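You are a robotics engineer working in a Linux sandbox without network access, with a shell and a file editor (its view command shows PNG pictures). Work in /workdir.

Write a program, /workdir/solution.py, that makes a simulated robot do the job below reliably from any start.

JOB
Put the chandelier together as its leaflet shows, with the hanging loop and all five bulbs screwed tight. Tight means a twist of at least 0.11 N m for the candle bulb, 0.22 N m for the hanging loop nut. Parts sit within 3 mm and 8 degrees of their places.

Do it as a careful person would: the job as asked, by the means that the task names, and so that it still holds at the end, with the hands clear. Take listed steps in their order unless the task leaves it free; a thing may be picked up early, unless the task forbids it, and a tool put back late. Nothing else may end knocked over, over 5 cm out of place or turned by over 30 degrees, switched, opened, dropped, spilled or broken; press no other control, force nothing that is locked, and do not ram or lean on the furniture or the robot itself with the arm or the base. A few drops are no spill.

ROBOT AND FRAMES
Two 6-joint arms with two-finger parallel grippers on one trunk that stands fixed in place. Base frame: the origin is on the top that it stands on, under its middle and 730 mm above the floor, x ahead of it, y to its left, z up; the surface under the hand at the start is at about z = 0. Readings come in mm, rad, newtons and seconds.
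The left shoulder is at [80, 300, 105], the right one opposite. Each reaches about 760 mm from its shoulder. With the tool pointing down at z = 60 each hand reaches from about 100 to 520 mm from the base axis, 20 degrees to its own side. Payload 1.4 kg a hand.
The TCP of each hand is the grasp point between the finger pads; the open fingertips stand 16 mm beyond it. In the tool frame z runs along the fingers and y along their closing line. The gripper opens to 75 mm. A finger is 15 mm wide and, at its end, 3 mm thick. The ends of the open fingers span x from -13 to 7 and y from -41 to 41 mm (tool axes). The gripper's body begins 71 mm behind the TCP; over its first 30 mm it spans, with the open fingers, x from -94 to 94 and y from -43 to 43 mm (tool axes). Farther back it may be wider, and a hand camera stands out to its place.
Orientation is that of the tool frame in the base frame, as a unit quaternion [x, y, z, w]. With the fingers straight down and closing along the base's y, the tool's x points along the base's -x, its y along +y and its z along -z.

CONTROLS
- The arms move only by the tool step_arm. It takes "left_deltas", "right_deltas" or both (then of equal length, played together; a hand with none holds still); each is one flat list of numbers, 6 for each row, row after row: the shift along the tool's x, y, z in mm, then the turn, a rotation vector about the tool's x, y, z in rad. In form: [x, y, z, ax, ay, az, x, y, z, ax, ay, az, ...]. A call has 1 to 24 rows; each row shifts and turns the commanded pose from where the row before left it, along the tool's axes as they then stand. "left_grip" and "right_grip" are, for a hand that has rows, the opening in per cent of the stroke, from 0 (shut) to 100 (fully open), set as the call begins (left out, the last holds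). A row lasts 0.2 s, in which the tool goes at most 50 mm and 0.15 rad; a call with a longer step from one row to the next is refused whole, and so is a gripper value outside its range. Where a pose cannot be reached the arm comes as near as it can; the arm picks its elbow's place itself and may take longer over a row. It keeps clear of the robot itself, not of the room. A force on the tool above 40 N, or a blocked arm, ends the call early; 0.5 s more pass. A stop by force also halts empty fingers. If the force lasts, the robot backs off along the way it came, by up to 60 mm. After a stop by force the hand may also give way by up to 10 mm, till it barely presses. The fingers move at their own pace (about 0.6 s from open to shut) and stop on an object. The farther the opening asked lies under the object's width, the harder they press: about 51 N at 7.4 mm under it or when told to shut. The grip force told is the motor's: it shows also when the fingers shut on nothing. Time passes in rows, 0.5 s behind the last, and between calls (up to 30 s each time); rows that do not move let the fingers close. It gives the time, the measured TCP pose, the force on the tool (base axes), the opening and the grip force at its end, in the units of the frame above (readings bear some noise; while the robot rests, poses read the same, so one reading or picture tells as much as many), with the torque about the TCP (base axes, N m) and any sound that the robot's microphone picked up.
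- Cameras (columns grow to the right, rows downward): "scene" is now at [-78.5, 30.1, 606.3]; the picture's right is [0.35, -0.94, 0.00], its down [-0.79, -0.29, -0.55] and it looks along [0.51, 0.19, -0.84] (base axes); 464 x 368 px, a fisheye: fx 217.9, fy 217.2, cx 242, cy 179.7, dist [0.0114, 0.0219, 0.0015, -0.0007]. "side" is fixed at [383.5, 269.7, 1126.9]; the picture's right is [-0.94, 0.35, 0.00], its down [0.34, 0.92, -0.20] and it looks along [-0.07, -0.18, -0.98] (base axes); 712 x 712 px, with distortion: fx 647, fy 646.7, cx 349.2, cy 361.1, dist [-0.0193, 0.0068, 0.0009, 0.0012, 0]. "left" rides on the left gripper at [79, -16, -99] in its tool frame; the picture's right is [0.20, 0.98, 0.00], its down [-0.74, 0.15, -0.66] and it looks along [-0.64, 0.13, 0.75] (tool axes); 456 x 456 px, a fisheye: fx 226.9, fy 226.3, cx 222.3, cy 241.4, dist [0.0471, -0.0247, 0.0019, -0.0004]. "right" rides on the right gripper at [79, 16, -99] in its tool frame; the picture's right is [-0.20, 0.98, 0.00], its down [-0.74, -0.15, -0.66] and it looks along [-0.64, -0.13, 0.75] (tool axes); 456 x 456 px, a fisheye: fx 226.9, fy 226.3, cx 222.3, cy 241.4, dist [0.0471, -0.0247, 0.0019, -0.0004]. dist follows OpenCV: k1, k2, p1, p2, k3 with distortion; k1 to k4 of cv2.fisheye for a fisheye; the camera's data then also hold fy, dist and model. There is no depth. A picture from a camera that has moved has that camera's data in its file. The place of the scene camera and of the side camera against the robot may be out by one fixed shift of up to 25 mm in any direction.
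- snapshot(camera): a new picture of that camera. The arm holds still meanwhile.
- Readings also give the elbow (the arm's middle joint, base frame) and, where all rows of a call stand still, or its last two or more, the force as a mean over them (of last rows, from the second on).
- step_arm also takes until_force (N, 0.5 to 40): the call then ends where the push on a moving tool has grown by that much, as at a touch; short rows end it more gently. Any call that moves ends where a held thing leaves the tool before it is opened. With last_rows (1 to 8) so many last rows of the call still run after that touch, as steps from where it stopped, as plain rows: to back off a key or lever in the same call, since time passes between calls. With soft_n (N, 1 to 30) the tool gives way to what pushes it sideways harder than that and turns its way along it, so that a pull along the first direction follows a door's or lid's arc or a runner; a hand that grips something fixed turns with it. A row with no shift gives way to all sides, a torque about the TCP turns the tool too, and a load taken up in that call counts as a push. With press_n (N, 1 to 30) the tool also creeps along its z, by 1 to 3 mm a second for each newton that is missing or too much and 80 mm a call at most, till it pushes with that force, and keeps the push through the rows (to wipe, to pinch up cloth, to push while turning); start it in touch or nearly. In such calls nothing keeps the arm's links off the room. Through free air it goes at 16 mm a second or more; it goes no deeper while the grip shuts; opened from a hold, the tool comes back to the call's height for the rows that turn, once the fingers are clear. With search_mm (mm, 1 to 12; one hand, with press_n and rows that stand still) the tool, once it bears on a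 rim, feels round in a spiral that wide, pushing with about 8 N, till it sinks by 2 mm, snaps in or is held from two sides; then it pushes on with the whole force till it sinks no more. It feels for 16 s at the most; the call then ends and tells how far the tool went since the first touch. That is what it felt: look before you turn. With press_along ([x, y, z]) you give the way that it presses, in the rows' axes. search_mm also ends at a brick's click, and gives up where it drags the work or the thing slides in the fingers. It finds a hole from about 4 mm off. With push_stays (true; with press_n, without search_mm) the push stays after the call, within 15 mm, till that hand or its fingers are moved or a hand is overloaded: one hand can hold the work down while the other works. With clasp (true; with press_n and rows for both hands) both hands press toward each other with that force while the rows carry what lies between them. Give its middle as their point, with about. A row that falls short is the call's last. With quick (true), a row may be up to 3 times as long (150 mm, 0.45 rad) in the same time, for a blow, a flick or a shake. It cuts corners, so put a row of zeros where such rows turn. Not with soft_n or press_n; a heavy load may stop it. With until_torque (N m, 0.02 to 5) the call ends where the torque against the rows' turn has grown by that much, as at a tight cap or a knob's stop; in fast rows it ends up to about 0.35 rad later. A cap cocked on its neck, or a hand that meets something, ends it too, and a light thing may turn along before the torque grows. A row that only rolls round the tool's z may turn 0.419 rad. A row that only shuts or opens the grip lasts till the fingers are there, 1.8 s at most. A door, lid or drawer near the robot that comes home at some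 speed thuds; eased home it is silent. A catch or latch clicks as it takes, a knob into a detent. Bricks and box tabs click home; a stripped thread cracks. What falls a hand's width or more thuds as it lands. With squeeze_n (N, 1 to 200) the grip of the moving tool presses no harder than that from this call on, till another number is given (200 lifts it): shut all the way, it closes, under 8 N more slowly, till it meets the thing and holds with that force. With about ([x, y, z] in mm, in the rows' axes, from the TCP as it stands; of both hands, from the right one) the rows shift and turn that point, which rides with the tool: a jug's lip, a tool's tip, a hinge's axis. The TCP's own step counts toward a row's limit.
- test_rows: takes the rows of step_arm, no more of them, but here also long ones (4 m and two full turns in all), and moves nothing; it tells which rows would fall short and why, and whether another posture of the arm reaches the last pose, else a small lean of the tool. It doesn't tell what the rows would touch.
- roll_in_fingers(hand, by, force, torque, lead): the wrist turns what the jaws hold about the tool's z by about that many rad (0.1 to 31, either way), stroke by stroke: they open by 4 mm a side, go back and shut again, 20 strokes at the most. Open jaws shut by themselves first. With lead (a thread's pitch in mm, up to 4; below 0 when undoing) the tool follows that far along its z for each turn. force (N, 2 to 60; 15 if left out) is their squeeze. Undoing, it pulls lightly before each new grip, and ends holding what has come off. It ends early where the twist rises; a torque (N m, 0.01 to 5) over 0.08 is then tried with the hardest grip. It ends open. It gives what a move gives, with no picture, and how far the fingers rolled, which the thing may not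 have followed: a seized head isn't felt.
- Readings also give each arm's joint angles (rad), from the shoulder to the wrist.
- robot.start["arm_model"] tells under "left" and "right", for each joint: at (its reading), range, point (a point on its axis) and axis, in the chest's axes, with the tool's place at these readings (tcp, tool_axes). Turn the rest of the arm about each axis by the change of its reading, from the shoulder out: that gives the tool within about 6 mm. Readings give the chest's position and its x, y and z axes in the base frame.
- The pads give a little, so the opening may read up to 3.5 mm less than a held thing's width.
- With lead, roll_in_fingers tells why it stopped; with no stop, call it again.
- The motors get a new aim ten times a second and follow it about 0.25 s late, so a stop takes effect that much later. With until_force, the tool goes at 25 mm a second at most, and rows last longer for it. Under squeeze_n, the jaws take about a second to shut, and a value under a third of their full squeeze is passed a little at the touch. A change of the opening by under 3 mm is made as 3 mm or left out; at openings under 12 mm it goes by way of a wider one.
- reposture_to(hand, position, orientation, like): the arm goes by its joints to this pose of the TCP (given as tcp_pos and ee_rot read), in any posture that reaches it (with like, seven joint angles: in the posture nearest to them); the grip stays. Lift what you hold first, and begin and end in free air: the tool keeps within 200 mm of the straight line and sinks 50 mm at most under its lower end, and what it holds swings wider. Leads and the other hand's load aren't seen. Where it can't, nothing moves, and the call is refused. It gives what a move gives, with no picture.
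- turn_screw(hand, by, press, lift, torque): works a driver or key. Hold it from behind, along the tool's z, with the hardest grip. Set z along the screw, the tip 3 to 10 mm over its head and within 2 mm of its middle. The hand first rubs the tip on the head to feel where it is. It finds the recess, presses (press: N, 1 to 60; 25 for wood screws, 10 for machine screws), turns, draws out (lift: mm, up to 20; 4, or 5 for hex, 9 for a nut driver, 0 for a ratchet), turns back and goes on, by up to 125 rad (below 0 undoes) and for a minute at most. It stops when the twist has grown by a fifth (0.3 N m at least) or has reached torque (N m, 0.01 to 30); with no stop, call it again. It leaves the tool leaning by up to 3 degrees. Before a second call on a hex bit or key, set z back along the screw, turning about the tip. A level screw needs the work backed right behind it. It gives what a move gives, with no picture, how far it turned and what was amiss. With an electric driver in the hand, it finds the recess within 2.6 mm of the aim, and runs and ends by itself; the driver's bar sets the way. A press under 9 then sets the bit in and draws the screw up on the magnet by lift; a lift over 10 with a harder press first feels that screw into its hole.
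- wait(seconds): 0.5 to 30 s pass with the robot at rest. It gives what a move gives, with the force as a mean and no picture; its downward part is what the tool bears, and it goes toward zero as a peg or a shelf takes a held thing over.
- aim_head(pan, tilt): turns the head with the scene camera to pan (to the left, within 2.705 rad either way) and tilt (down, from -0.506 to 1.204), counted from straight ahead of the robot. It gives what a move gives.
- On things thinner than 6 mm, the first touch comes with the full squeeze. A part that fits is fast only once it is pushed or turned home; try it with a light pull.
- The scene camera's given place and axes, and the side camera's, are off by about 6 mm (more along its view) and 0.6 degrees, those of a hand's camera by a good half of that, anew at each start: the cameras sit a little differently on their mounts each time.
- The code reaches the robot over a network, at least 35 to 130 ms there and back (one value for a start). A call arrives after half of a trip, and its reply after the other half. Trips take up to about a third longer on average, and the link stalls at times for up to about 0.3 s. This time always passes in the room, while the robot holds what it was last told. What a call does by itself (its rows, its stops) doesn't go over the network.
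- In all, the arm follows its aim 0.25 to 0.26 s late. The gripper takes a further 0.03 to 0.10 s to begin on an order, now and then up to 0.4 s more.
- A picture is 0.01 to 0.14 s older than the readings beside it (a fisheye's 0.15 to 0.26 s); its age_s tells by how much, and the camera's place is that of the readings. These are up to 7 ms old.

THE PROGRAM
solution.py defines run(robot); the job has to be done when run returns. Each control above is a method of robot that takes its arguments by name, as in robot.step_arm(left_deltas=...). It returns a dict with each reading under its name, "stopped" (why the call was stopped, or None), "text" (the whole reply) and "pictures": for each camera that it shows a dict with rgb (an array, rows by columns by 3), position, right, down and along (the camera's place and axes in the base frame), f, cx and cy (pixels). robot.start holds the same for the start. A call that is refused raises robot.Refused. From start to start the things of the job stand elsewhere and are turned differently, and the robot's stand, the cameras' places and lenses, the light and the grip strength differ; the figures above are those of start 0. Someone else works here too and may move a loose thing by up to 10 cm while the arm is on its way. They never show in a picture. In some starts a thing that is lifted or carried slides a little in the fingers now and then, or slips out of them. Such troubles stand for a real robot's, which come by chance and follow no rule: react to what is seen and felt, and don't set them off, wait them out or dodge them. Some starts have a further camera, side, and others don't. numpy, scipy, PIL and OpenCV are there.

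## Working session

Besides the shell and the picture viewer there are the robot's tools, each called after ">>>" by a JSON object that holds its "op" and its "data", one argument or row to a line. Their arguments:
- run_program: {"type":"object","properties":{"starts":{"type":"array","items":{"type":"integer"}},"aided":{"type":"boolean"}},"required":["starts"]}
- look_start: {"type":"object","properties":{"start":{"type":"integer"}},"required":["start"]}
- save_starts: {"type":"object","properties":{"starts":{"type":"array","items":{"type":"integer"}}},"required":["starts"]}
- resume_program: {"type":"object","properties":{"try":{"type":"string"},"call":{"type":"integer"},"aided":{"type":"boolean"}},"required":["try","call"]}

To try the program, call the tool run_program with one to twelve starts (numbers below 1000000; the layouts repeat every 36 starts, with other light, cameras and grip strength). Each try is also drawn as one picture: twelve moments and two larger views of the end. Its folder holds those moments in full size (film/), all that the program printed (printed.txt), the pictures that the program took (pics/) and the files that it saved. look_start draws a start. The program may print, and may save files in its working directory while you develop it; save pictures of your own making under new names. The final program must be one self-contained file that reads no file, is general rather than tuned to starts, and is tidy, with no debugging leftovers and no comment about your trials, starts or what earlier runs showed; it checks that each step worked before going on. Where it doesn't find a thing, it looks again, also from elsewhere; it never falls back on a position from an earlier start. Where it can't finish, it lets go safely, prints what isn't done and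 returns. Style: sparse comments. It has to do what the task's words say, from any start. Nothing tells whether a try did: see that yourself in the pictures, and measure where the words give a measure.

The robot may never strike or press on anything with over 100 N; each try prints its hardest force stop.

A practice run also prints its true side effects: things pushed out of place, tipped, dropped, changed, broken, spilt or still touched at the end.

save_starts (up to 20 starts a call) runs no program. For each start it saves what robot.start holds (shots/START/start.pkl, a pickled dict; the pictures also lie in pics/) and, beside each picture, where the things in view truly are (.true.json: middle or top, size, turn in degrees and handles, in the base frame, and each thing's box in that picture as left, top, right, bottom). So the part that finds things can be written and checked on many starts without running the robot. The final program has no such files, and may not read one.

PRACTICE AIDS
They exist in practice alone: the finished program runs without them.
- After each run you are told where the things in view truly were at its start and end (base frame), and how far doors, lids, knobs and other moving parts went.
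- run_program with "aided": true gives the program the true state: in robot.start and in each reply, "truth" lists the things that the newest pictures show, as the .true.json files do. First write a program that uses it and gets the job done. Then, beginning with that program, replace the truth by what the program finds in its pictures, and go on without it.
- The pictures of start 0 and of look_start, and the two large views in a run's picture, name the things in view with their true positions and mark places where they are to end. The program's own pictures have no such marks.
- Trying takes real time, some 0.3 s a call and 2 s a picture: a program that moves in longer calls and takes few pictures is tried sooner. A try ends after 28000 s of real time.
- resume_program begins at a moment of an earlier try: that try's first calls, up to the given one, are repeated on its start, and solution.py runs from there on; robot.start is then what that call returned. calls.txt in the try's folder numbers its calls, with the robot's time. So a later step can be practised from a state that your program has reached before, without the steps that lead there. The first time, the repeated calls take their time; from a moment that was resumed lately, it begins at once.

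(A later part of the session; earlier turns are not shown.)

```bash
cd /workdir && cat src/a_geometry.py src/b_shapes.py src/c_parts.py
```

```text
"""Assembles the chandelier with two soft arms, guided by the hand cameras.

Known shapes are fitted to edges in the pictures. This calibrates the arms, finds the
parts, and lines a held part up with its seat. Lengths are mm and angles rad.
"""
import itertools
from functools import cached_property

import cv2
import numpy as np
from scipy.spatial import ConvexHull
from scipy.spatial.transform import Rotation

cv2.setNumThreads(1)

# ---------------------------------------------------------------- geometry

UP = np.array([0.0, 0.0, 1.0])
EYE = np.eye(4)
norm = np.linalg.norm


def unit(v):
    v = np.asarray(v, float)
    return v / (norm(v, axis=-1, keepdims=True) + 1e-12)


def wrap(angle):
    return (angle + np.pi) % (2 * np.pi) - np.pi


def turn(axis, angle):
    """Rotation about coordinate axis 0, 1 or 2, as a pose; angle may be an array."""
    angle = np.asarray(angle, float)
    T = np.tile(EYE, angle.shape + (1, 1))
    i, j = (axis + 1) % 3, (axis + 2) % 3
    T[..., i, i] = T[..., j, j] = np.cos(angle)
    T[..., j, i] = np.sin(angle)
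    T[..., i, j] = -T[..., j, i]
    return T


def shift(x, y=None, z=None):
    p = np.asarray(x, float) if y is None else np.stack(np.broadcast_arrays(x, y, z), -1)
    T = np.tile(EYE, p.shape[:-1] + (1, 1))
    T[..., :3, 3] = p
    return T


def inverse(T):
    out = np.zeros_like(T)
    out[..., :3, :3] = np.swapaxes(T[..., :3, :3], -1, -2)
    out[..., :3, 3] = -np.einsum("...ji,...j->...i", T[..., :3, :3], T[..., :3, 3])
    out[..., 3, 3] = 1
    return out


def apply(T, points):
    return np.asarray(points, float) @ T[:3, :3].T + T[:3, 3]


def twist(x):
    """The pose with shift x[:3] and rotation vector x[3:]."""
    T = shift(x[:3])
    T[:3, :3] = cv2.Rodrigues(np.array(x[3:6], float))[0]
    return T


def untwist(T):
    return np.r_[T[:3, 3], Rotation.from_matrix(T[:3, :3]).as_rotvec()]


def nudged(T, x):
    """T shifted by x[:3] and turned about its own origin by x[3:], both in outer axes."""
    out = twist(np.r_[0, 0, 0, x[3:6]]) @ T
    out[:3, 3] = T[:3, 3] + x[:3]
    return out


def offset(A, B):
    """The x for which nudged(A, x) is B."""
    return np.r_[B[:3, 3] - A[:3, 3], Rotation.from_matrix(B[:3, :3] @ A[:3, :3].T).as_rotvec()]


def along(point, axis):
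    """A pose at point with its z along axis and its x level."""
    z = unit(axis)
    x = np.cross(UP, z)
    x = unit(x) if norm(x) > 1e-6 else np.array([1.0, 0, 0])
    T = shift(point)
    T[:3, :3] = np.stack([x, np.cross(z, x), z], 1)
    return T


def angle_between(a, b):
    return np.arccos(np.clip(np.sum(unit(a) * unit(b), -1), -1, 1))


# ---------------------------------------------------------------- kinematics

SIDES = {"left": 1, "right": -1}
LOW = np.array([-2.5, -1.5, -1.5, -3.05, -1.5, -2.02])
HIGH = np.array([2.5, 2.0, 1.4, -0.07, 1.5, 2.02])
LINKS = [(0, 0, 0), (20, 0, 0), (0, 0, 264), (245, 0, 60), (0, 0, -74), (0, 0, 0)]
AXES = [2, 1, 1, 1, 0, 2]
FLIP = turn(1, np.pi)
FLANGE = shift(-44, 0, -166.25) @ FLIP


def shoulder(side):
    return np.array([60.0, 300.0 * SIDES[side], 105.0])


def link_poses(side, q):
    """The poses of the six links and of the tool; q may hold many postures."""
    q = np.asarray(q, float)
    T, out = shift(shoulder(side)), []
    for i in range(6):
        T = T @ shift(LINKS[i]) @ turn(AXES[i], q[..., i])
        out.append(T)
    return out + [T @ FLANGE]


def forward(side, q):
    return link_poses(side, q)[-1]


def jacobian(side, q):
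    poses = link_poses(side, q)
    axes = np.array([T[:3, a] for T, a in zip(poses, AXES)])
    arms = poses[-1][:3, 3] - np.array([T[:3, 3] for T in poses[:6]])
    return np.vstack([np.cross(axes, arms).T, axes.T])


def solve_joints(side, T, zero=0.0):
    """Joint angles for tool poses T, and how far each posture stays inside its limits."""
    W = T @ inverse(FLANGE)
    w = W[..., :3, 3] - shoulder(side)
    q1 = np.arctan2(w[..., 1], w[..., 0])
    M = turn(2, -q1) @ W
    q5 = np.arcsin(np.clip(-M[..., 1, 2], -1, 1))
    pitch = np.arctan2(M[..., 0, 2], M[..., 2, 2])
    q6 = np.arctan2(M[..., 1, 0], M[..., 1, 1])
    x = np.hypot(w[..., 0], w[..., 1]) - 20 + 74 * np.sin(pitch)
    z = w[..., 2] + 74 * np.cos(pitch)
    fore = np.hypot(245, 60)
    c = (x * x + z * z - 264 ** 2 - fore ** 2) / (2 * 264 * fore)
    bend = np.arccos(np.clip(c, -1, 1))
    q2 = np.arctan2(x, z) - np.arctan2(fore * np.sin(bend), 264 + fore * np.cos(bend))
    q3 = bend - np.arctan2(245, 60)
    q = np.stack([q1, q2, q3, pitch - q2 - q3, q5, q6], -1)
    room = np.minimum(q - zero - LOW, HIGH - q + zero).min(-1)
    room = np.minimum(room, np.minimum(bend - 0.3, (np.hypot(w[..., 0], w[..., 1]) - 40) / 200))
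    return q, room


def tool_pose(point, heading, tilt, roll=0.0):
    """The tool at point, leaning by tilt from straight down so as to point toward heading."""
    return shift(point) @ turn(2, heading) @ turn(1, -np.asarray(tilt)) @ turn(2, roll) @ FLIP


# ---------------------------------------------------------------- shapes
# distance() is the signed distance of points. outline() gives, for an eye, points on the
# shape's edges, their outward directions across the line of sight, whether each is an inner
# crease, and the finish that lies inside it.


class Field:
    """Tabulated distance to a line in a plane, negative inside if the line is closed."""
    CELL, RIM = 0.5, 12

    def __init__(self, line, closed):
        self.low = line.min(0) - self.RIM
        self.size = np.ceil((np.ptp(line, axis=0) + 2 * self.RIM) / self.CELL)
        grid = np.stack(np.meshgrid(*[np.arange(n + 1) for n in self.size], indexing="ij"), -1)
        grid = grid * self.CELL + self.low
        ends = np.roll(line, -1, 0)
        d = np.full(grid.shape[:2], 1e9)
        inside = np.zeros(d.shape, bool)
        for a, b in zip(line, ends if closed else ends[:-1]):
            if a[0] or b[0] or not closed:
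                t = np.clip((grid - a) @ (b - a) / ((b - a) @ (b - a)), 0, 1)
                d = np.minimum(d, norm(grid - a - t[..., None] * (b - a), axis=-1))
            if closed and a[1] != b[1]:
                cross = a[0] + (grid[..., 1] - a[1]) * (b[0] - a[0]) / (b[1] - a[1])
                inside ^= ((a[1] > grid[..., 1]) != (b[1] > grid[..., 1])) & (grid[..., 0] < cross)
        self.table = np.where(inside, -d, d).astype(np.float32)

    def __call__(self, u, v):
        u, v = (u - self.low[0]) / self.CELL, (v - self.low[1]) / self.CELL
        i, j = np.clip(u, 0, self.size[0]), np.clip(v, 0, self.size[1])
        d = self.table[(i + 0.5).astype(int), (j + 0.5).astype(int)]
        return d + self.CELL * np.hypot(u - i, v - j)


def spread(lengths, step):
    """Evenly spaced samples on pieces of these lengths: the piece and the fraction of each."""
    counts = np.maximum(np.round(lengths / step), 1).astype(int)
    piece = np.repeat(np.arange(len(counts)), counts)
    first = np.cumsum(counts) - counts
    return piece, (np.arange(len(piece)) - first[piece] + 0.5) / counts[piece]


def joined(outlines):
    return tuple(np.concatenate(x) for x in zip(*outlines))


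class Lathe:
    """A turned shape. Its profile of (radius, height) runs anticlockwise."""

    def __init__(self, profile, finish):
        self.line = np.array(profile, float)
        self.finish = finish
        self.steps = np.roll(self.line, -1, 0) - self.line
        self.normals = unit(self.steps[:, ::-1] * [1, -1])
        self.centre = UP * (self.line[:, 1].min() + self.line[:, 1].max()) / 2
        self.radius = norm(self.line - self.centre[1:], axis=1).max()

    @cached_property
    def field(self):
        return Field(self.line, True)

    def distance(self, p):
        return self.field(np.hypot(p[..., 0], p[..., 1]), p[..., 2])

    def outline(self, eye, step):
        def spun(rz, phi):
            return np.stack([rz[:, 0] * np.cos(phi), rz[:, 0] * np.sin(phi), rz[:, 1]], 1)

        k, t = spread(norm(self.steps, axis=1), step)
        rz, n = self.line[k] + t[:, None] * self.steps[k], self.normals[k]
        c = (n[:, 0] * rz[:, 0] + n[:, 1] * (rz[:, 1] - eye[2])) / (n[:, 0] * norm(eye[:2]) + 1e-9)
        ok = (abs(c) < 1) & (rz[:, 0] > 0)
        half = np.arccos(c[ok])
        phi = np.arctan2(eye[1], eye[0]) + np.r_[half, -half]
        flank, flank_n = spun(np.tile(rz[ok], (2, 1)), phi), spun(np.tile(n[ok], (2, 1)), phi)

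        k, t = spread(2 * np.pi * self.line[:, 0], step)
        phi = 2 * np.pi * t
        before, after = self.normals[k - 1], self.normals[k]
        rim, n1, n2 = spun(self.line[k], phi), spun(before, phi), spun(after, phi)
        front1, front2 = ((eye - rim) * n1).sum(1) > 0, ((eye - rim) * n2).sum(1) > 0
        convex = before[:, 0] * after[:, 1] > before[:, 1] * after[:, 0]
        crease = front1 & front2 & ((before * after).sum(1) < 0.8)
        ok = ((front1 != front2) & convex | crease) & (self.line[k, 0] > 0)
        rim_n = unit(np.cross(np.stack([-np.sin(phi), np.cos(phi), 0 * phi], 1), eye - rim))
        rim_n *= np.where((rim_n * (n1 + n2)).sum(1) < 0, -1, 1)[:, None]
        points = np.r_[flank, rim[ok]]
        return (points, np.r_[flank_n, rim_n[ok]], np.r_[np.zeros(len(flank), bool), crease[ok]],
                np.full(len(points), self.finish))


def rod(radius, low, high, finish):
    return Lathe([(0, low), (radius, low), (radius, high), (0, high)], finish)


class Tube:
    """A round bar bent along a line of (x, z)."""

    def __init__(self, line, thick, finish):
        self.line, self.thick, self.finish = np.array(line, float), thick, finish
        self.points = np.insert(self.line, 1, 0, axis=1)
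        self.centre = self.points.mean(0)
        self.radius = norm(self.points - self.centre, axis=1).max() + thick

    @cached_property
    def field(self):
        return Field(self.line, False)

    def distance(self, p):
        return np.hypot(self.field(p[..., 0], p[..., 2]), p[..., 1]) - self.thick

    def outline(self, eye, step):
        steps = np.diff(self.points, axis=0)
        k, t = spread(norm(steps, axis=1), step)
        mid = self.points[k] + t[:, None] * steps[k]
        n = np.cross(unit(steps[k]), unit(eye - mid))
        ok = norm(n, axis=1) > 0.4
        mid, n = np.tile(mid[ok], (2, 1)), np.r_[unit(n[ok]), -unit(n[ok])]
        return mid + self.thick * n, n, np.zeros(len(n), bool), np.full(len(n), self.finish)


class Block:
    """The convex hull of some corners."""

    def __init__(self, corners, finish):
        self.corners, self.finish = np.array(corners, float), finish
        hull = ConvexHull(self.corners)
        self.planes = np.unique(hull.equations.round(6), axis=0)
        self.centre = (self.corners.min(0) + self.corners.max(0)) / 2
        self.radius = norm(self.corners - self.centre, axis=1).max()
        edges = [(*np.delete(hull.simplices[f], i), f, g) for f, row in enumerate(hull.neighbors)
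                 for i, g in enumerate(row) if f < g]
        a, b, f, g = np.array(edges).T
        real = (hull.equations[f, :3] * hull.equations[g, :3]).sum(1) < 0.99999
        self.edges = (self.corners[a[real]], self.corners[b[real]],
                      hull.equations[f[real], :3], hull.equations[g[real], :3])

    def distance(self, p):
        return (p @ self.planes[:, :3].T + self.planes[:, 3]).max(-1)

    def outline(self, eye, step):
        k, t = spread(norm(self.edges[1] - self.edges[0], axis=1), step)
        a, b, n1, n2 = (x[k] for x in self.edges)
        p = a + t[:, None] * (b - a)
        front1, front2 = ((eye - p) * n1).sum(1) > 0, ((eye - p) * n2).sum(1) > 0
        crease = front1 & front2 & ((n1 * n2).sum(1) < 0.8)
        ok = (front1 != front2) | crease
        n = unit(np.cross(b - a, eye - p))
        n *= np.where((n * (n1 + n2)).sum(1) < 0, -1, 1)[:, None]
        return p[ok], n[ok], crease[ok], np.full(ok.sum(), self.finish)


def box(low, high, finish):
    return Block(list(itertools.product(*zip(low, high))), finish)


class Group:
    """Shapes at poses, repeated evenly round the z axis if copies is over 1."""

    def __init__(self, members, copies=1):
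        self.members = [(s, T, inverse(T)) for s, T in members]
        self.copies = copies
        self.turns = turn(2, np.arange(copies) * 2 * np.pi / copies)
        centres = np.array([apply(R @ T, s.centre) for R in self.turns for s, T in members])
        radii = np.array([s.radius for _ in self.turns for s, _ in members])[:, None]
        self.centre = ((centres - radii).min(0) + (centres + radii).max(0)) / 2
        self.radius = (norm(centres - self.centre, axis=1) + radii[:, 0]).max()

    def distance(self, p):
        if self.copies > 1:
            r = np.hypot(p[..., 0], p[..., 1])
            phi = wrap(np.arctan2(p[..., 1], p[..., 0]) * self.copies) / self.copies
            p = np.stack([r * np.cos(phi), r * np.sin(phi), p[..., 2]], -1)
        return np.min([s.distance(apply(back, p)) for s, _, back in self.members], 0)

    def outline(self, eye, step):
        out = []
        for R, (s, T, _) in itertools.product(self.turns, self.members):
            T = R @ T
            p, n, crease, finish = s.outline(apply(inverse(T), eye), step)
            out.append((apply(T, p), n @ T[:3, :3].T, crease, finish))
        return joined(out)


def skin(shape, step=6.0):
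    """Points spread over the surface of a turned shape or a group of them."""
    if isinstance(shape, Group):
        return np.vstack([apply(T, skin(s, step)) for s, T, _ in shape.members])
    k, t = spread(norm(shape.steps, axis=1), 1.5 * step)
    rings = shape.line[k] + (t - 0.5 / np.bincount(k)[k])[:, None] * shape.steps[k]
    k, t = spread(2 * np.pi * rings[:, 0], step)
    return np.stack([rings[k, 0] * np.cos(2 * np.pi * t), rings[k, 0] * np.sin(2 * np.pi * t), rings[k, 1]], 1)


class Thing:
    """A shape at a pose, to be given a berth of margin."""

    def __init__(self, shape, pose, kind=None, margin=0.0):
        self.shape, self.pose, self.kind, self.margin = shape, pose, kind, margin

    @property
    def centre(self):
        return apply(self.pose, self.shape.centre)

    @property
    def axis(self):
        return self.pose[:3, 2]

    def distance(self, p):
        return self.shape.distance((p - self.pose[:3, 3]) @ self.pose[:3, :3])

    def hides(self, points, eye, slack=0.4):
        """Which points lie behind this thing as seen from eye."""
        length = norm(eye - points, axis=1)
        ray = (eye - points) / length[:, None]
        rel = self.centre - points
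        mid = (rel * ray).sum(1)
        half = np.sqrt(np.maximum(self.shape.radius ** 2 - (rel * rel).sum(1) + mid ** 2, 0))
        first, last = np.maximum(mid - half, 1.5), np.minimum(mid + half, length - 15)
        near = np.flatnonzero((half > 0) & (last > first))
        out = np.zeros(len(points), bool)
        if len(near):
            t = np.linspace(0, 1, int(min(self.shape.radius / 1.2, 50)) + 4) ** 1.3
            t = first[near, None] + (last - first)[near, None] * t
            p = points[near, None] + t[..., None] * ray[near, None]
            out[near] = (self.distance(p) < np.minimum(t / 40, 1.0) - slack - 0.3).any(1)
        return out


# ---------------------------------------------------------------- the chandelier and its jig

BRONZE, BLACK, STEEL, BRASS, CREAM, GLASS, WALNUT, GREEN, PINE, PLY, GREY, PAPER = range(12)
BOARD_TOP = 12.0
ARM_SPAN = 122.0
SOCKET_TOP, COLLAR_TOP, HUB_TOP, STEM_TOP = 140.0, 80.0, 76.0, 206.0

HUB = Lathe([(0, 10.6), (12.4, 19), (23.9, 35), (30, 48), (30, 68.5), (19, 76), (0, 76)], BRONZE)
STEM = Lathe([(0, 76), (4.8, 76), (4.8, 204.5), (3.5, 206), (0, 206)], STEEL)
SOCKET = Lathe([(0, 80), (9.8, 80), (9.8, 140), (7.5, 140), (5.5, 138), (5.5, 128), (0, 128)], BLACK)
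COLLAR = Lathe([(0, 69.5), (4.7, 69.5), (14, 76.3), (14, 80), (0, 80)], BRONZE)
BOW = Tube([(29.2, 59.6), (36.8, 61.5), (44.3, 61.5), (51.1, 55.6), (55.3, 44), (59.6, 29.9), (66, 17.1), (73.8, 8.1),
            (83.7, 4.3), (94.6, 4.1), (105.1, 8.2), (113.6, 17.2), (119.4, 30.6), (121.9, 45.7), (122, 70)], 3.9, BRONZE)
FRAME = Group([(HUB, EYE), (STEM, EYE),
               (Group([(SOCKET, shift(ARM_SPAN, 0, 0)), (COLLAR, shift(ARM_SPAN, 0, 0)), (BOW, EYE)], 5), EYE)])

NUT = Lathe([(5.1, 0), (12.9, 0), (12.9, 17.8), (0, 17.8), (0, 15), (5.1, 15)], BRONZE)
RING = Lathe([(16.1 + 2.5 * np.cos(a), 2.5 * np.sin(a)) for a in np.arange(10) * np.pi / 5], BRONZE)
RING_HEIGHT = 35.7
SHAPES = {
    "foot": Lathe([(5.3, 0), (27, 0), (27, 8.9), (18.4, 13), (8.1, 16.2), (5.3, 16.2)], BRASS),
    "vase": Lathe([(5.3, 0), (15.3, 0), (21.9, 13.7), (20.5, 24), (15.9, 37), (10.9, 50), (5.3, 50)], WALNUT),
    "ball": Lathe([(5.5, 0)] + [(19.2 * np.cos(a), 17 + 19.2 * np.sin(a)) for a in np.linspace(-1.087, 1.087, 11)]
                  + [(5.5, 34)], GREEN),
    "neck": Lathe([(5.3, 0), (16, 0), (16, 8.5), (12.5, 11.9), (8.7, 15), (5.3, 15)], BRASS),
    "loop": Group([(NUT, EYE), (RING, shift(0, 0, RING_HEIGHT) @ turn(0, np.pi / 2))]),
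    "cup": Lathe([(10.8, 0), (13.7, 0), (26, 4.7), (26, 14), (25, 14), (25, 5.3), (14, 2.7), (10.8, 2.7)], BRASS),
    "sleeve": Lathe([(10.8, 0), (12.5, 0), (12.5, 56), (10.8, 56)], CREAM),
    "bulb": Group([(Lathe([(0, 0), (3.2, 0), (5.1, 1.8), (5.1, 11), (0, 11)], STEEL), EYE),
                   (Lathe([(0, 11), (8.9, 11), (10.9, 15), (14.7, 24), (16.9, 34), (17.5, 44), (16.3, 54), (14.1, 64),
                           (10.1, 74), (5.3, 83), (1.7, 87.2), (0, 87.2)], GLASS), EYE)]),
}

SKINS = {kind: skin(shape) for kind, shape in SHAPES.items()}
COUNTS = {"foot": 1, "vase": 1, "ball": 1, "neck": 1, "loop": 1, "cup": 5, "sleeve": 5, "bulb": 5}
FINISHES = {"foot": [BRASS], "vase": [WALNUT], "ball": [GREEN], "neck": [BRASS], "loop": [BRONZE],
            "cup": [BRASS], "sleeve": [CREAM], "bulb": [GLASS]}

BOARD_SIZE = np.array([169.5, 420.0])
PEGS = [(Lathe([(7.2, 0), (14, 0), (14, 16.2), (7.2, 16.2)], PINE),
         [(120, -215), (120, -295), (120, -375), (45, -255), (45, -335)]),
        (Lathe([(0, 0), (4, 0), (4, 10), (0, 10)], PINE), [(-40, -215), (-40, -295), (-40, -375), (-120, -255)]),
        (Lathe([(0, 0), (8.6, 0), (8.6, 14), (0, 14)], PINE),
         [(-50.5, 250), (-50.5, 315), (-50.5, 380), (-121, 285), (-121, 350)]),
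        (Lathe([(0, 0), (12.8, 0), (12.8, 8), (8, 8), (8, 14), (0, 14)], PINE),
         [(35, 290), (35, 375), (120, 205), (120, 290), (120, 375)])]
BOARD = Group([(box((*-BOARD_SIZE, -BOARD_TOP), (*BOARD_SIZE, 0), PLY), EYE)]
              + [(peg, shift(x, y, 0)) for peg, spots in PEGS for x, y in spots])

LEAFLET = Block([(x, y, z) for y in (-210, 210) for x, z in ((0, 0), (0, 5), (150, 265), (158, 262), (200, 0))], PAPER)

# Sections of a finger: z, its span in x, its outer face, and its inner face at both ends of the span.
FINGER_SECTIONS = [(16, -4.7, 6.2, 3.6, 0, 0), (0.7, -18.2, 5.2, 4.1, 0, 0.1), (-47, -58.9, 7.6, 21.4, 2.6, 1.1),
                   (-62, -80, 5.9, 24, 3.9, 2)]
FINGERS = {sign: Group([(Block([(x, sign * y, z) for z, x0, x1, outer, y0, y1 in pair
                                for x, y in ((x0, y0), (x0, outer), (x1, y1), (x1, outer))], GREY), EYE)
                        for pair in zip(FINGER_SECTIONS, FINGER_SECTIONS[1:])]) for sign in (1, -1)}
PALM = Group([(box((-94, -62, -70), (8, 62, -60), GREY), EYE), (box((-88, -46, -92), (3, 46, -70), GREY), EYE),
              (Lathe([(0, -200), (31, -200), (31, -92), (0, -92)], GREY), shift(-44, 0, 0))])


UPPER_ARM, FOREARM, WRIST = rod(38, -35, 300, GREY), rod(38, -35, 285, GREY), rod(52, -110, 35, GREY)
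CAMERA = Group([(rod(18, -130, -95, GREY), shift(86, 0, 0)), (Tube([(-20, -126), (80, -126)], 14, GREY), EYE)])
STAND = Group([(box((-34, -101, 0), (40, 101, 18), GREY), EYE), (rod(42, 0, 140, GREY), EYE)])
MAST = Lathe([(0, 0), (70, 0), (70, 50), (42, 140), (42, 700), (0, 700)], GREY)


def hand_things(tool, opening, margin=0.0):
    fingers = [Thing(FINGERS[sign], tool @ shift(0, sign * opening / 2, 0), margin=margin) for sign in (1, -1)]
    return fingers + [Thing(PALM, tool, margin=margin)]


def camera_place(side):
    return np.array([86.0, -17.0 * SIDES[side], -110.0])


def hand_balls(side, opening):
    """Balls (x, y, z, radius) that cover a hand; those far from the fingertips have room to spare."""
    finger = [(14, 1.8, [-4, 0, 4.5]), (8, 2.1, [-9, -3, 3.5]), (0, 2.4, [-15.5, -9, -3, 3.5]),
              (-10, 4.2, [-22, -14, -6, 2]), (-21, 6.2, [-30, -20, -10, 0]), (-34, 8.5, [-39, -26, -14, -2]),
              (-48, 11, [-49, -34, -19, -4]), (-62, 13, [-80, -62, -44, -25, -6])]
    balls = [(x, s * (opening / 2 + r), z, r) for s in (1, -1) for z, r, xs in finger for x in xs]
    balls += [(x, y, -76, 18) for x in (-78, -56, -32, -8) for y in (-46, -23, 0, 23, 46)]
    balls += [(-44, 0, z, 36) for z in (-115, -150, -185)]
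    balls += [(x, -10 * SIDES[side], -126, 12) for x in (5, 25, 45, 65)] + [(*camera_place(side), 24)]
    return np.array(balls, float)


LINK_BALLS = {1: [(0, 0, z, 45) for z in (130, 200, 264)],
              2: [(245 * t, 0, 60 * t, 45) for t in (0.25, 0.5, 0.75, 1)],
              3: [(40, 0, -35, 38), (40, 0, -74, 38), (0, 0, -50, 40)]}
```

```bash
cd /workdir && cat src/d_vision.py src/e_model.py src/f_search.py
```

```text
# ---------------------------------------------------------------- pictures and edges

LENS_RADIUS = 256
LINEAR = ((np.arange(256) / 255) ** 2.2).astype(np.float32)
RANDOM = np.random.default_rng(0)

# Per finish: mean and spread of warmth, tint and lightness, relative to the wood of the work top.
COLOURS = np.float32([
    [-0.6, -0.11, -2.6, 0.45, 0.09, 0.6], [-1.2, -0.04, -2.6, 0.3, 0.06, 0.55], [-0.85, -0.01, -0.5, 0.25, 0.04, 0.7],
    [0.85, 0.23, -1.1, 0.38, 0.1, 0.8], [-0.57, 0.05, 0.1, 0.15, 0.035, 1.05], [-0.88, 0.02, 1.1, 0.1, 0.025, 0.6],
    [0.4, -0.15, -1.3, 0.22, 0.045, 0.6], [-0.8, 0.42, -0.1, 0.15, 0.07, 0.75], [-0.19, 0.03, 0.5, 0.14, 0.03, 0.75],
    [0, 0, -0.1, 0.15, 0.03, 0.7], [-1.33, 0, -1.7, 0.2, 0.04, 0.6], [-0.95, 0.01, 1.2, 0.22, 0.04, 0.6]])
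COMMON = np.float32([1, 1, 0.3, 1, 1, 1, 1, 1, 1, 8, 1, 0.01])
USUAL_WOOD = np.float32([1.0, 0.01, -2.0])


def hues(linear):
    return np.log(linear + np.float32(0.003)) @ np.float32([[1, -0.6, 0], [0.12, 1, 1], [-1, -0.4, 0]])


def misfit_of(colour, finish):
    """Squared distance of colours from a finish, in units of its spread."""
    return (((colour - COLOURS[finish, ..., :3]) / COLOURS[finish, ..., 3:]) ** 2).sum(-1)


class View:
    """A fisheye picture and the pose of its camera (x right, y down, z ahead)."""

    def __init__(self, picture, pose=None):
        self.rgb = np.ascontiguousarray(picture["rgb"])
        self.focal = np.array([picture["f"], picture.get("fy", picture["f"])])
        self.middle = np.array([picture["cx"], picture["cy"]])
        self.bend = np.r_[1, picture.get("dist", [0] * 4)[:4]][::-1]
        u, _, v = np.linalg.svd(np.stack([picture[k] for k in ("right", "down", "along")], 1))
        self.told = shift(picture["position"])
        self.told[:3, :3] = u @ v
        self.pose = self.told if pose is None else pose
        self.blockers, self.wood = [], USUAL_WOOD

    @property
    def eye(self):
        return self.pose[:3, 3]

    def project(self, points):
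        p = (points - self.eye) @ self.pose[:3, :3]
        r = np.hypot(p[..., 0], p[..., 1]) + 1e-9
        theta = np.minimum(np.arctan2(r, p[..., 2]), 1.6)
        return self.middle + self.focal * p[..., :2] * (theta * np.polyval(self.bend, theta ** 2) / r)[..., None]

    def rays(self, pixels):
        p = (np.asarray(pixels, float) - self.middle) / self.focal
        r = norm(p, axis=-1)
        theta = r
        for _ in range(8):
            theta = r / np.polyval(self.bend, theta ** 2)
        local = np.concatenate([unit(p) * np.sin(theta)[..., None], np.cos(theta)[..., None]], -1)
        return local @ self.pose[:3, :3].T

    def shows(self, pixels, margin=4):
        size = np.array(self.rgb.shape[1::-1])
        return ((pixels > margin) & (pixels < size - 1 - margin)).all(-1) & (
            norm(pixels - self.middle, axis=-1) < LENS_RADIUS - margin)

    def sees(self, points, others=()):
        seen = self.shows(self.project(points))
        for other in (*self.blockers, *others):
            if seen.any():
                seen[seen] = ~other.hides(points[seen], self.eye, -0.5)
        return seen

    def sample(self, pixels):
        """Linear light at these pixels."""
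        flat = pixels.reshape(len(pixels), -1, 2).astype(np.float32)
        out = cv2.remap(cv2.LUT(self.rgb, LINEAR), flat, None, cv2.INTER_LINEAR, borderMode=cv2.BORDER_REPLICATE)
        return out.reshape(pixels.shape[:-1] + (3,))

    def wood_colour(self):
        """The colour of the work top, if enough of it shows."""
        spots = np.mgrid[200:520:18, -300:380:18, 6:7].reshape(3, -1).T.astype(float)
        spots = spots[self.sees(spots) & (norm(spots - self.eye, axis=1) < 600)]
        if len(spots) < 100:
            return None
        colours = hues(self.sample(self.project(spots)))
        return np.median(colours[colours[:, 0] >= np.percentile(colours[:, 0], 20)], 0)

    @cached_property
    def chances(self):
        """For each finish, how likely each pixel is to show it (0 to 255)."""
        colour = hues(cv2.GaussianBlur(cv2.LUT(self.rgb, LINEAR), (0, 0), 0.8)) - self.wood
        odds = np.array([COMMON[f] / COLOURS[f, 3:].prod() * (1 + misfit_of(colour, f) / 10) ** -6.5
                         for f in range(len(COLOURS))])
        return (255 * odds / (odds.sum(0) + 0.1)).astype(np.uint8)

    def chance(self, finishes):
        return self.chances[list(finishes)].sum(0, dtype=np.float32) / 255


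def outline_in(view, thing, others=(), spacing=3.0):
    """The visible edges of thing in view, in world axes."""
    eye = view.eye
    step = max(spacing * norm(thing.centre - eye) / view.focal[0], 0.8)
    p, n, crease, finish = thing.shape.outline(apply(inverse(thing.pose), eye), step)
    p, n = apply(thing.pose, p), n @ thing.pose[:3, :3].T
    keep = np.flatnonzero(view.sees(p, [o for o in others if o is not thing]))
    keep = keep[~thing.hides(p[keep], eye)]
    return p[keep], n[keep], crease[keep], finish[keep]


class Edges:
    """Edge strength across a thing's predicted outline, at offsets of up to reach pixels."""

    def __init__(self, view, thing, reach, others=(), spacing=3.0):
        self.view, self.thing = view, thing
        self.points, self.normals, self.crease, self.finish = outline_in(view, thing, others, spacing)
        self.scale = norm(self.points - view.eye, axis=1) / view.focal[0]
        reach = np.ceil(reach * 2) / 2
        self.offsets = np.arange(-reach, reach + 0.1, 0.5)
        self.count = len(self.points)
        if not self.count:
            self.strength = self.places = np.zeros((0, len(self.offsets)))
            return
        base = view.project(self.points)
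        across = view.project(self.points + self.normals * self.scale[:, None]) - base
        lengthwise = unit(across[:, ::-1] * [1, -1])
        steps = np.arange(-reach - 2.5, reach + 2.6, 0.5)
        pixels = base[:, None] + steps[:, None] * across[:, None]
        light = view.sample(pixels[:, :, None] + np.array([-1, 0, 1])[:, None] * lengthwise[:, None, None]).mean(2)
        size = norm(light[:, 6:-2] - light[:, 2:-6], axis=-1)
        before, at, after = size[:, :-2], size[:, 1:-1], size[:, 2:]
        peak = (at >= before) & (at > after)
        self.places = self.offsets + np.clip(0.25 * (before - after) / (before - 2 * at + after - 1e-9), -0.3, 0.3)
        contrast = at / (0.004 + 0.22 * np.maximum(light[:, 3:-7], light[:, 7:-3]).mean(-1))
        colour = hues(light) - view.wood
        self.inner, self.outer = colour[:, 1:-9], colour[:, 9:-1]
        misfit = misfit_of(colour, self.finish[:, None])
        inner, outer = misfit[:, 1:-9], misfit[:, 9:-1]
        likely = 1 / (1 + (inner / 12) ** 2) / (1 + np.clip(inner - outer, 0, 20) / 3)
        likely[self.crease] = 0.4
        self.strength = peak * contrast ** 2 / (1 + contrast ** 2) * likely * view.shows(pixels[:, 5:-5], 2)

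    def rates(self, pivot):
        """Pixels of offset for a shift of the thing and a turn of it about pivot."""
        return np.c_[self.normals, np.cross(self.points - pivot, self.normals)] / self.scale[:, None]

    def score(self, moved, blur):
        """Summed strength for each row of predicted offsets."""
        table = np.pad(self.strength, ((0, 0), (1, 1))).astype(np.float32)
        sharp = table.copy()
        for k in range(1, min(int(5 * blur), len(self.offsets))):
            fade = np.float32(np.exp(-0.5 * (k / 2 / blur) ** 2))
            np.maximum(table[:, k:], fade * sharp[:, :-k], out=table[:, k:])
            np.maximum(table[:, :-k], fade * sharp[:, k:], out=table[:, :-k])
        table[:, [0, -1]] = 0
        k = np.clip((moved - self.offsets[0]) * 2 + 1.5, 0, table.shape[1] - 1).astype(int)
        return table[np.arange(self.count), k].sum(-1)

    def match(self, moved, width):
        """For predicted offsets, the misfit of the likeliest edge and its weight."""
        misfit = self.places - moved[:, None]
        weight = self.strength / (1 + (misfit / width) ** 2) ** 2
        pick = np.arange(self.count), weight.argmax(1)
        return misfit[pick], weight[pick]


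class Fit:
    """Fits unknowns with prior covariance cov to edges, from coarse to fine.

    terms_at(x, reach, spacing) gives pairs of Edges and their pixel rates per unknown.
    """

    def __init__(self, terms_at, cov, reach, trust=1.0):
        self.prior, self.trust = np.linalg.inv(cov), trust
        self.x, self.info = np.zeros(len(cov)), self.prior
        while True:
            self.terms = [t for t in terms_at(self.x, reach, 3.0 if reach < 5 else 4.5) if t[0].count]
            starts = self.guesses(cov, reach) if reach > 3.5 and self.terms else [np.zeros(len(cov))]
            widths = np.geomspace(np.clip(reach / 3, 1.2, 2.5), 1.0, 6)
            _, step, self.info = max((self.descend(s, widths) for s in starts), key=lambda r: r[0])
            self.x = self.x + step
            if reach <= 2.5:
                break
            reach = 2.5 if reach < 8 else 4.0
            cov = np.linalg.inv(self.prior + (self.info - self.prior) / 500)
        self.weights = [edges.match(rates @ step, 1.0)[1] for edges, rates in self.terms]

    def guesses(self, cov, reach):
        steps = RANDOM.standard_normal((int(12 * reach ** 2), len(cov))) @ np.linalg.cholesky(cov).T
        steps[0] = 0
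        score = sum(edges.score(steps @ rates.T, max(reach / 5, 1)) for edges, rates in self.terms)
        return [steps[0], *steps[np.argsort(-score)[:4]]]

    def descend(self, step, widths):
        for width in widths:
            info, pull, total = self.prior.copy(), -self.prior @ self.x, 0
            for edges, rates in self.terms:
                moved = rates @ step
                misfit, weight = edges.match(moved, width)
                weighted = rates.T * weight * self.trust
                info += weighted @ rates
                pull += weighted @ (misfit + moved)
                total += weight.sum()
            step = np.linalg.solve(info, pull)
        return total - 0.5 * (self.x + step) @ self.prior @ (self.x + step), step, info

    def support(self, shape=None, view=None):
        """The share of the visible outline that lies on edges, and its number of points."""
        found = [w[~e.crease] for (e, _), w in zip(self.terms, self.weights)
                 if shape in (None, e.thing.shape) and view in (None, e.view)]
        found = np.concatenate(found + [[]])
        return found.sum() / max(len(found), 1), len(found)


# ---------------------------------------------------------------- what the arms truly do

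ZERO, SAG, PLAY, BASE, MOUNT, LOCAL = (slice(6 * i, 6 * i + 6) for i in range(6))
USUAL_ERRORS = np.r_[[0] * 6, 0, 1, 2, 6, 13, 20, -3.5, -1, -0.6, -1.6, -2, -2, 0, 0, 0, 0, -10, 0, [0] * 12] / 1000
ERROR_SPREAD = np.r_[0.018, 0.015, 0.022, 0.035, 0.04, 0.05, 1e-5, 0.001, 0.003, 0.005, 0.008, 0.02, [0.001] * 6,
                     2.5, 2.5, 2.5, [0.009] * 3, 3.5, 3.5, 3.5, [0.007] * 3, 0.001, 0.001, 0.0012, 0.002, 0.002, 0.002]
MASSES = [(1, 1.3, (0, 0, 132)), (2, 1.0, (122, 0, 30)), (3, 0.45, (0, 0, -44)), (4, 0.35, (0, 0, 0)),
          (5, 0.75, (-9, 0, -76))]


def load(side, q):
    """The torque of gravity on each joint, in N m."""
    poses = link_poses(side, q)
    torque = np.zeros(6)
    for link, mass, centre in MASSES:
        for j in range(link + 1):
            arm = apply(poses[link], centre) - poses[j][:3, 3]
            torque[j] += np.cross(arm, -0.00981 * mass * UP) @ poses[j][:3, AXES[j]]
    return torque


def about(pivot, point):
    """Converts a shift of pivot and a turn about it into those of point."""
    out = np.eye(6)
    out[:3, 3:] = np.cross(point - pivot, np.eye(3))
    return out


class ArmModel:
    """Maps joint readings to true poses, given the arm's errors."""

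    def __init__(self, side, mount):
        self.side, self.told_mount = side, mount
        self.errors = USUAL_ERRORS.copy()
        self.q, self.strain, self.opening = np.zeros(6), np.zeros(6), 75.0

    @property
    def base(self):
        pivot = shift(shoulder(self.side) * [1, 1, 0])
        return pivot @ twist(self.errors[BASE]) @ inverse(pivot)

    @property
    def mount(self):
        return self.told_mount @ twist(self.errors[MOUNT])

    @property
    def posture(self):
        """The true joint angles."""
        return self.q + self.deviation(self.q, self.strain)

    @property
    def tool(self):
        return self.base @ forward(self.side, self.posture)

    def deviation(self, q, strain):
        e = self.errors
        return e[ZERO] + e[SAG] * load(self.side, q) + e[PLAY] * strain + e[LOCAL]

    def joints(self, tool):
        return solve_joints(self.side, inverse(self.base) @ tool, self.errors[ZERO])

    def rates(self, point):
        """How a point that rides on the tool shifts and turns with each error."""
        J = about(forward(self.side, self.q)[:3, 3], point) @ jacobian(self.side, self.q)
        return np.hstack([J, J * load(self.side, self.q), J * self.strain,
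                          about(shoulder(self.side) * [1, 1, 0], point), np.zeros((6, 6)), J])

    def body(self, q=None, margin=0.0):
        """The arm as things."""
        poses = self.base @ np.array(link_poses(self.side, self.posture if q is None else q))
        placed = [(UPPER_ARM, poses[1]), (FOREARM, poses[2] @ turn(1, 1.331)), (WRIST, poses[3] @ shift(22, 0, 0)),
                  (CAMERA, poses[6] @ shift(camera_place(self.side) * [0, 1, 0]))]
        return [Thing(*p, margin=margin) for p in placed] + hand_things(poses[6], self.opening, margin)


class Estimate:
    """A Kalman filter over both arms' errors and the poses of the frame, the board and one part."""
    PLACES = {"left": slice(0, 36), "right": slice(36, 72), "frame": slice(72, 75), "board": slice(75, 78),
              "part": slice(78, 84)}
    SIZE = 84

    def __init__(self, models):
        self.models = models
        self.frame, self.board = Thing(FRAME, EYE, "frame", 1.5), Thing(BOARD, EYE, "board")
        self.landmarks, self.last, self.mounted = [], {}, {}
        self.part, self.holder, self.anchor = None, None, EYE
        self.cov = np.diag(np.r_[ERROR_SPREAD, ERROR_SPREAD, [1, 1, 0.01] * 2, np.ones(6)] ** 2)
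        self.set(np.r_[USUAL_ERRORS, USUAL_ERRORS, np.zeros(12)])

    def set(self, x=None):
        self.x = self.x if x is None else x
        for side, model in self.models.items():
            model.errors = self.x[self.PLACES[side]]
        for thing in (self.frame, self.board):
            u, v, yaw = self.x[self.PLACES[thing.kind]]
            thing.pose = shift(u, v, BOARD_TOP) @ turn(2, yaw)
        for thing, seat in self.mounted.items():
            thing.pose = self.frame.pose @ seat
        if self.part:
            self.part.pose = self.carrier() @ moved(self.part, self.anchor, self.x[self.PLACES["part"]])

    def carrier(self):
        return self.models[self.holder].tool if self.holder else EYE

    def put(self, thing, place, mm):
        self.x[self.PLACES[thing.kind]] = place
        self.set()
        self.doubt(thing, mm)
        if thing not in self.landmarks:
            self.landmarks.append(thing)

    def doubt(self, thing, mm):
        """Allows for a landmark having moved by about so much."""
        k = self.PLACES[thing.kind]
        self.cov[k, k] += np.diag([mm, mm, mm / (150 if thing is self.frame else 400)]) ** 2

    def follow(self, part, holder=None, mm=2.0, rad=0.06):
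        """Tracks this part from now on, at rest or in a hand."""
        k = self.PLACES["part"]
        self.part, self.holder = part, holder
        self.x[k] = self.cov[k] = self.cov[:, k] = 0
        self.cov[k, k] = np.eye(6) * 1e-8
        if part:
            self.anchor = inverse(self.carrier()) @ part.pose
            self.doubt_part(mm, rad)

    def doubt_part(self, mm, rad):
        k = self.PLACES["part"]
        self.cov[k, k] += freedom(self.part.kind, inverse(self.carrier()) @ self.part.pose, mm, rad)

    def travel(self, side):
        """The part of an arm's error that depends on its posture fades as it moves."""
        q = self.models[side].q
        keep = np.exp(-norm(q - self.last.get(side, q)) / 0.6 - 0.03)
        self.last[side] = q
        k = np.arange(self.SIZE)[self.PLACES[side]][LOCAL]
        self.x[k] *= keep
        self.cov[k] *= keep
        self.cov[:, k] *= keep
        self.cov[k, k] += (1 - keep ** 2) * ERROR_SPREAD[LOCAL] ** 2
        self.set()

    def pose_view(self, view):
        model = self.models[view.side]
        tool = model.tool
        view.pose = tool @ model.mount
        view.blockers = hand_things(tool, model.opening) + view.other_arm

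    def part_rates(self):
        rates = np.zeros((6, self.SIZE))
        rates[:, self.PLACES["part"]] = np.kron(np.eye(2), self.carrier()[:3, :3])
        if self.holder:
            rates[:, self.PLACES[self.holder]] = self.models[self.holder].rates(self.part.centre)
        return rates

    def terms(self, view, others, reach, spacing, fingers):
        self.pose_view(view)
        arm, tracked = self.PLACES[view.side], self.landmarks + [self.part] * bool(self.part)
        others = [*tracked, *self.mounted, *others]
        mount = np.zeros((6, self.SIZE))
        mount[:, arm][:, MOUNT] = np.kron(np.eye(2), view.pose[:3, :3])
        camera = mount.copy()
        camera[:, arm] += self.models[view.side].rates(view.eye)
        terms = []
        for thing in tracked:
            edges = Edges(view, thing, reach, [t for t in others if t is not self.board], spacing)
            rates = -edges.rates(view.eye) @ camera
            if thing is self.part:
                rates += edges.rates(thing.centre) @ self.part_rates()
            else:
                rates[:, self.PLACES[thing.kind]] = edges.rates(thing.pose[:3, 3])[:, [0, 1, 5]]
            terms.append((edges, rates))
        if fingers:
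            hand, view.blockers = view.blockers, view.blockers[2:]
            for thing in hand[:2]:
                edges = Edges(view, thing, reach, hand, spacing)
                edges.strength[edges.crease] = 0
                terms.append((edges, -edges.rates(view.eye) @ mount))
            view.blockers = hand
        return terms

    def trial(self, view, others=(), fingers=False, widen=1.0):
        """Fits the landmarks, the part and if asked the fingers to a picture, without taking the result over."""
        start, cov = self.x.copy(), self.cov * widen

        def terms_at(x, reach, spacing):
            self.set(start + x)
            return self.terms(view, others, reach, spacing, fingers)

        spreads = [np.percentile(((r @ cov) * r).sum(1), 80) for e, r in terms_at(0, 0.5, 12) if e.count]
        fit = Fit(terms_at, cov, np.clip(2.5 * np.sqrt(max(spreads, default=0)) + 1.5, 2.5, 24), 0.5)
        self.set(start)
        self.pose_view(view)
        return fit

    def accept(self, view, fit):
        self.set(self.x + fit.x)
        cov = np.linalg.inv(fit.info)
        self.cov = (cov + cov.T) / 2
        self.pose_view(view)


# ---------------------------------------------------------------- finding things

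CELL = 3.0
CORNER = np.array([-30.0, -720.0])
CELLS = (288, 480)
LEVELS = np.arange(6.0, 67, BOARD_TOP)


def plan_points(z, stride=1):
    i, j = (np.mgrid[:CELLS[0]:stride, :CELLS[1]:stride] + (stride - 1) / 2) * CELL
    return np.stack([i + CORNER[0], j + CORNER[1], np.full(i.shape, z)], -1)


class Plan:
    """Level slices through the scene, on which the views vote with the colours they see."""

    def __init__(self, views, levels, others=()):
        self.views, self.levels, self.maps, self.cache = views, levels, [], {}
        middle = plan_points(np.mean(levels), 6)
        self.weights = []
        for view in views:
            near = norm(middle - view.eye, axis=-1)
            seen = near < 750
            seen[seen] = view.sees(middle[seen], others)
            weight = cv2.erode(seen * (view.eye[2] / near * 300 / near) ** 2, np.ones((2, 2)))
            self.weights.append(cv2.resize(weight.astype(np.float32), CELLS[::-1]))
            self.maps.append([view.project(plan_points(z, 4)).astype(np.float32) for z in levels])

    def slices(self, finishes):
        key = tuple(finishes)
        if key not in self.cache:
            total = np.zeros((len(self.levels), *CELLS), np.float32)
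            for view, weight, maps in zip(self.views, self.weights, self.maps):
                chance = view.chance(finishes)
                for layer, pixels in zip(total, maps):
                    layer += weight * cv2.remap(chance, cv2.resize(pixels, CELLS[::-1]), None, cv2.INTER_LINEAR)
            self.cache[key] = total / (sum(self.weights) + 0.05)
        return self.cache[key]

    def vote(self, shape, finishes, attitude, yaws, band=(5, 13)):
        """How well the shape, so posed and turned by the best of yaws, fits at each cell; and that yaw."""
        n = int((shape.radius + norm(apply(attitude, shape.centre)[:2]) + band[1]) / CELL)
        grid = np.mgrid[-n:n + 1, -n:n + 1, :1].transpose(3, 1, 2, 0) * CELL
        d = shape.distance(apply(inverse(attitude), grid + self.levels[:, None, None, None] * UP))
        inside, around = d < 1.5, (d > band[0]) & (d < band[1])
        kernels = (inside / max(inside.sum(), 1) - around / around.sum()).astype(np.float32)
        best, which = np.full(CELLS, -1, np.float32), np.zeros(CELLS, np.float32)
        for yaw in yaws:
            spin = cv2.getRotationMatrix2D((n, n), np.degrees(yaw), 1)
            score = sum(cv2.filter2D(layer, -1, cv2.warpAffine(k, spin, k.shape), borderType=cv2.BORDER_CONSTANT)
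                        for layer, k in zip(self.slices(finishes), kernels) if k.any())
            which[score > best] = yaw
            best = np.maximum(best, score)
        return best, which

    def best_place(self, shape, finishes, z, yaws, allowed=True, band=(5, 13)):
        score, yaw = self.vote(shape, finishes, shift(0, 0, z), yaws, band)
        cell = np.unravel_index((score * allowed).argmax(), CELLS)
        return np.r_[CORNER + np.multiply(cell, CELL), yaw[cell]]


def attitudes(kind, tumbled):
    """The ways a part can rest on a level top, each with the headings worth trying."""
    headings = np.arange(16) * np.pi / 8
    tilts = {"vase": [0, 1.87], "ball": [0, 1.571], "sleeve": [0, 1.571], "bulb": [1.6], "loop": [0, 1.84]}.get(kind, [0])
    if tumbled and kind in ("foot", "vase", "neck", "cup"):
        tilts = tilts + [np.pi]
    out = []
    for tilt in tilts:
        T = turn(1, tilt) @ turn(2, np.pi / 2)
        low = apply(T, SKINS[kind])[:, 2].min()
        count = 16 if np.sin(tilt) > 0.5 and kind not in ("ball", "sleeve") else 1
        count = 8 if (kind, tilt) in (("loop", 0), ("sleeve", 1.571)) else count
        out.append((shift(-apply(T, SHAPES[kind].centre) * [1, 1, 0] - UP * low) @ T, headings[:count]))
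    return out


def on_board(board, points, margin=0.0):
    return (abs(apply(inverse(board.pose), points)[..., :2]) < BOARD_SIZE + margin).all(-1)


def peaks(score, least, count):
    top = (score >= cv2.dilate(score, np.ones((9, 9)))) & (score > least)
    cells = np.argwhere(top)[np.argsort(-score[top])]
    return [tuple(c) for c in cells[:count]]


def candidates(plan, board, kind, allowed, count, tumbled):
    """Likely poses of parts of one kind: for each spot, one pose per attitude, the best first."""
    high = on_board(board, plan_points(0))
    scores, yaws, poses = [], [], []
    for T, headings in attitudes(kind, tumbled):
        low, up = (plan.vote(SHAPES[kind], FINISHES[kind], shift(0, 0, z) @ T, headings) for z in (0, BOARD_TOP))
        scores.append(np.where(high, up[0], low[0]))
        yaws.append(np.where(high, up[1], low[1]))
        poses.append(T)
    out = []
    for i, j in peaks(np.max(scores, 0) * allowed, 0.1, count):
        found = []
        for score, yaw, T in zip(scores, yaws, poses):
            i0, j0 = max(i - 4, 0), max(j - 4, 0)
            window = score[i0:i + 5, j0:j + 5]
            cell = tuple(np.add(np.unravel_index(window.argmax(), window.shape), (i0, j0)))
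            place = shift(*(CORNER + np.multiply(cell, CELL)), BOARD_TOP * high[cell])
            found.append((float(score[cell]), place @ turn(2, yaw[cell]) @ T))
        out.append(sorted(found, key=lambda f: -f[0]))
    return out


def freedom(kind, pose, mm, rad):
    """Covariance of a part's pose; a turn about its own axis matters only for the loop."""
    axis = np.outer(pose[:3, 2], pose[:3, 2])
    cov = np.zeros((6, 6))
    cov[:3, :3] = np.diag(np.ones(3) * mm) ** 2
    cov[3:, 3:] = rad ** 2 * (np.eye(3) - (0 if kind == "loop" else 0.999) * axis)
    return cov


def moved(thing, pose, x):
    """The pose after a shift and a turn about the thing's centre."""
    middle = shift(thing.shape.centre)
    return nudged(pose @ middle, x) @ inverse(middle)


def fit_thing(thing, views, others, cov, reach):
    start = thing.pose

    def terms_at(x, reach, spacing):
        thing.pose = moved(thing, start, x)
        edges = [Edges(view, thing, reach, others, spacing) for view in views]
        return [(e, e.rates(thing.centre)) for e in edges]

    fit = Fit(terms_at, cov, reach, 0.5)
    thing.pose = moved(thing, start, fit.x)
    return fit


def coloured(thing, views, others=()):
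    """The share of a part that shows its own colour."""
    points, shares = apply(thing.pose, SKINS[thing.kind][::2]), []
    for view in views:
        pixels = view.project(points[view.sees(points, [o for o in others if o is not thing])]).round().astype(int)
        shares += list(view.chances[FINISHES[thing.kind][0], pixels[:, 1], pixels[:, 0]] / 255)
    return np.mean(shares) if shares else 0.0


def nearest_views(views, point, others, count):
    probes = point + np.r_[np.eye(3), -np.eye(3)] * 12
    share = np.array([v.sees(probes, others).mean() / norm(v.eye - point) for v in views])
    return [views[i] for i in np.argsort(-share)[:count] if share[i] > 0]


def find_parts(views, board, wanted, known, tumbled=False):
    """Finds up to the wanted number of each kind, beside the known things."""
    known = [t for t in known if t is not board]
    plan = Plan(views, LEVELS, known)
    allowed = cv2.blur(plan.slices([PLY, PINE])[0], (25, 25)) > 0.25
    parts, doubtful, guesses = [], [], []
    for kind, count in wanted.items():
        spots = candidates(plan, board, kind, allowed, count + (7 if FINISHES[kind] == [BRASS] else 2), tumbled)
        guesses += [(spot[0][0], kind, [T for vote, T in spot if vote > 0.6 * spot[0][0]]) for spot in spots]
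    if "cup" in wanted:
        guesses += [(2, "cup", [board.pose @ shift(x, y, 8)]) for x, y in PEGS[3][1]]

    def is_free(part):
        return sum(t.kind == part.kind for t in parts) < wanted[part.kind] and all(
            norm(t.centre - part.centre) > 20 and t.distance(part.centre) > 4 for t in known + parts)

    for vote, kind, poses in sorted(guesses, key=lambda g: -g[0]):
        part, others = Thing(SHAPES[kind], poses[0], kind), known + parts
        if not is_free(part):
            continue
        near = nearest_views(views, part.centre, others, 4)
        if vote == 2:
            parts += [part] if coloured(part, near, others) > 0.4 else []
            continue
        score, part = best_fit(kind, poses, near, others)
        if score > 0.45 and is_free(part):
            parts.append(part)
        elif score > 0.22:
            doubtful.append((score + vote / 2, part))
    for _, part in sorted(doubtful, key=lambda d: -d[0]):
        if is_free(part):
            parts.append(part)
    return parts


def find_leaflet(views, others):
    front = box((0, -210, 0), (24, 210, 12), PAPER)
    plan = Plan(views, np.array([8.0]), others)
    x, y, yaw = plan.best_place(front, [GLASS, CREAM], 0, np.linspace(-0.6, 0.6, 25), plan_points(0)[..., 0] > 450)
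    leaflet = Thing(LEAFLET, shift(x, y, 0) @ turn(2, yaw), "leaflet")
    cov = np.diag([12, 20, 0.1, 1e-3, 1e-3, 0.04]) ** 2
    fit_thing(leaflet, nearest_views(views, leaflet.centre, others, 3), others, cov, 12)
    return leaflet


def best_fit(kind, poses, views, others):
    results, middle = [], shift(SHAPES[kind].centre)
    if kind in ("bulb", "vase"):
        poses = poses + [nudged(T @ middle, np.r_[0, 0, 0, 0, 0, np.pi]) @ inverse(middle) for T in poses if T[2, 2] < 0.5]
    for pose in poses:
        part = Thing(SHAPES[kind], pose, kind)
        for mm, rad, reach in ((4, 0.3 if FINISHES[kind] == [BRASS] else 0.2, 7), (1.5, 0.12, 2.5)):
            fit = fit_thing(part, views, others, freedom(kind, part.pose, mm, rad), reach)
        results.append((fit.support()[0] * np.sqrt(coloured(part, views, others)), part))
    return max(results, key=lambda r: r[0])
```

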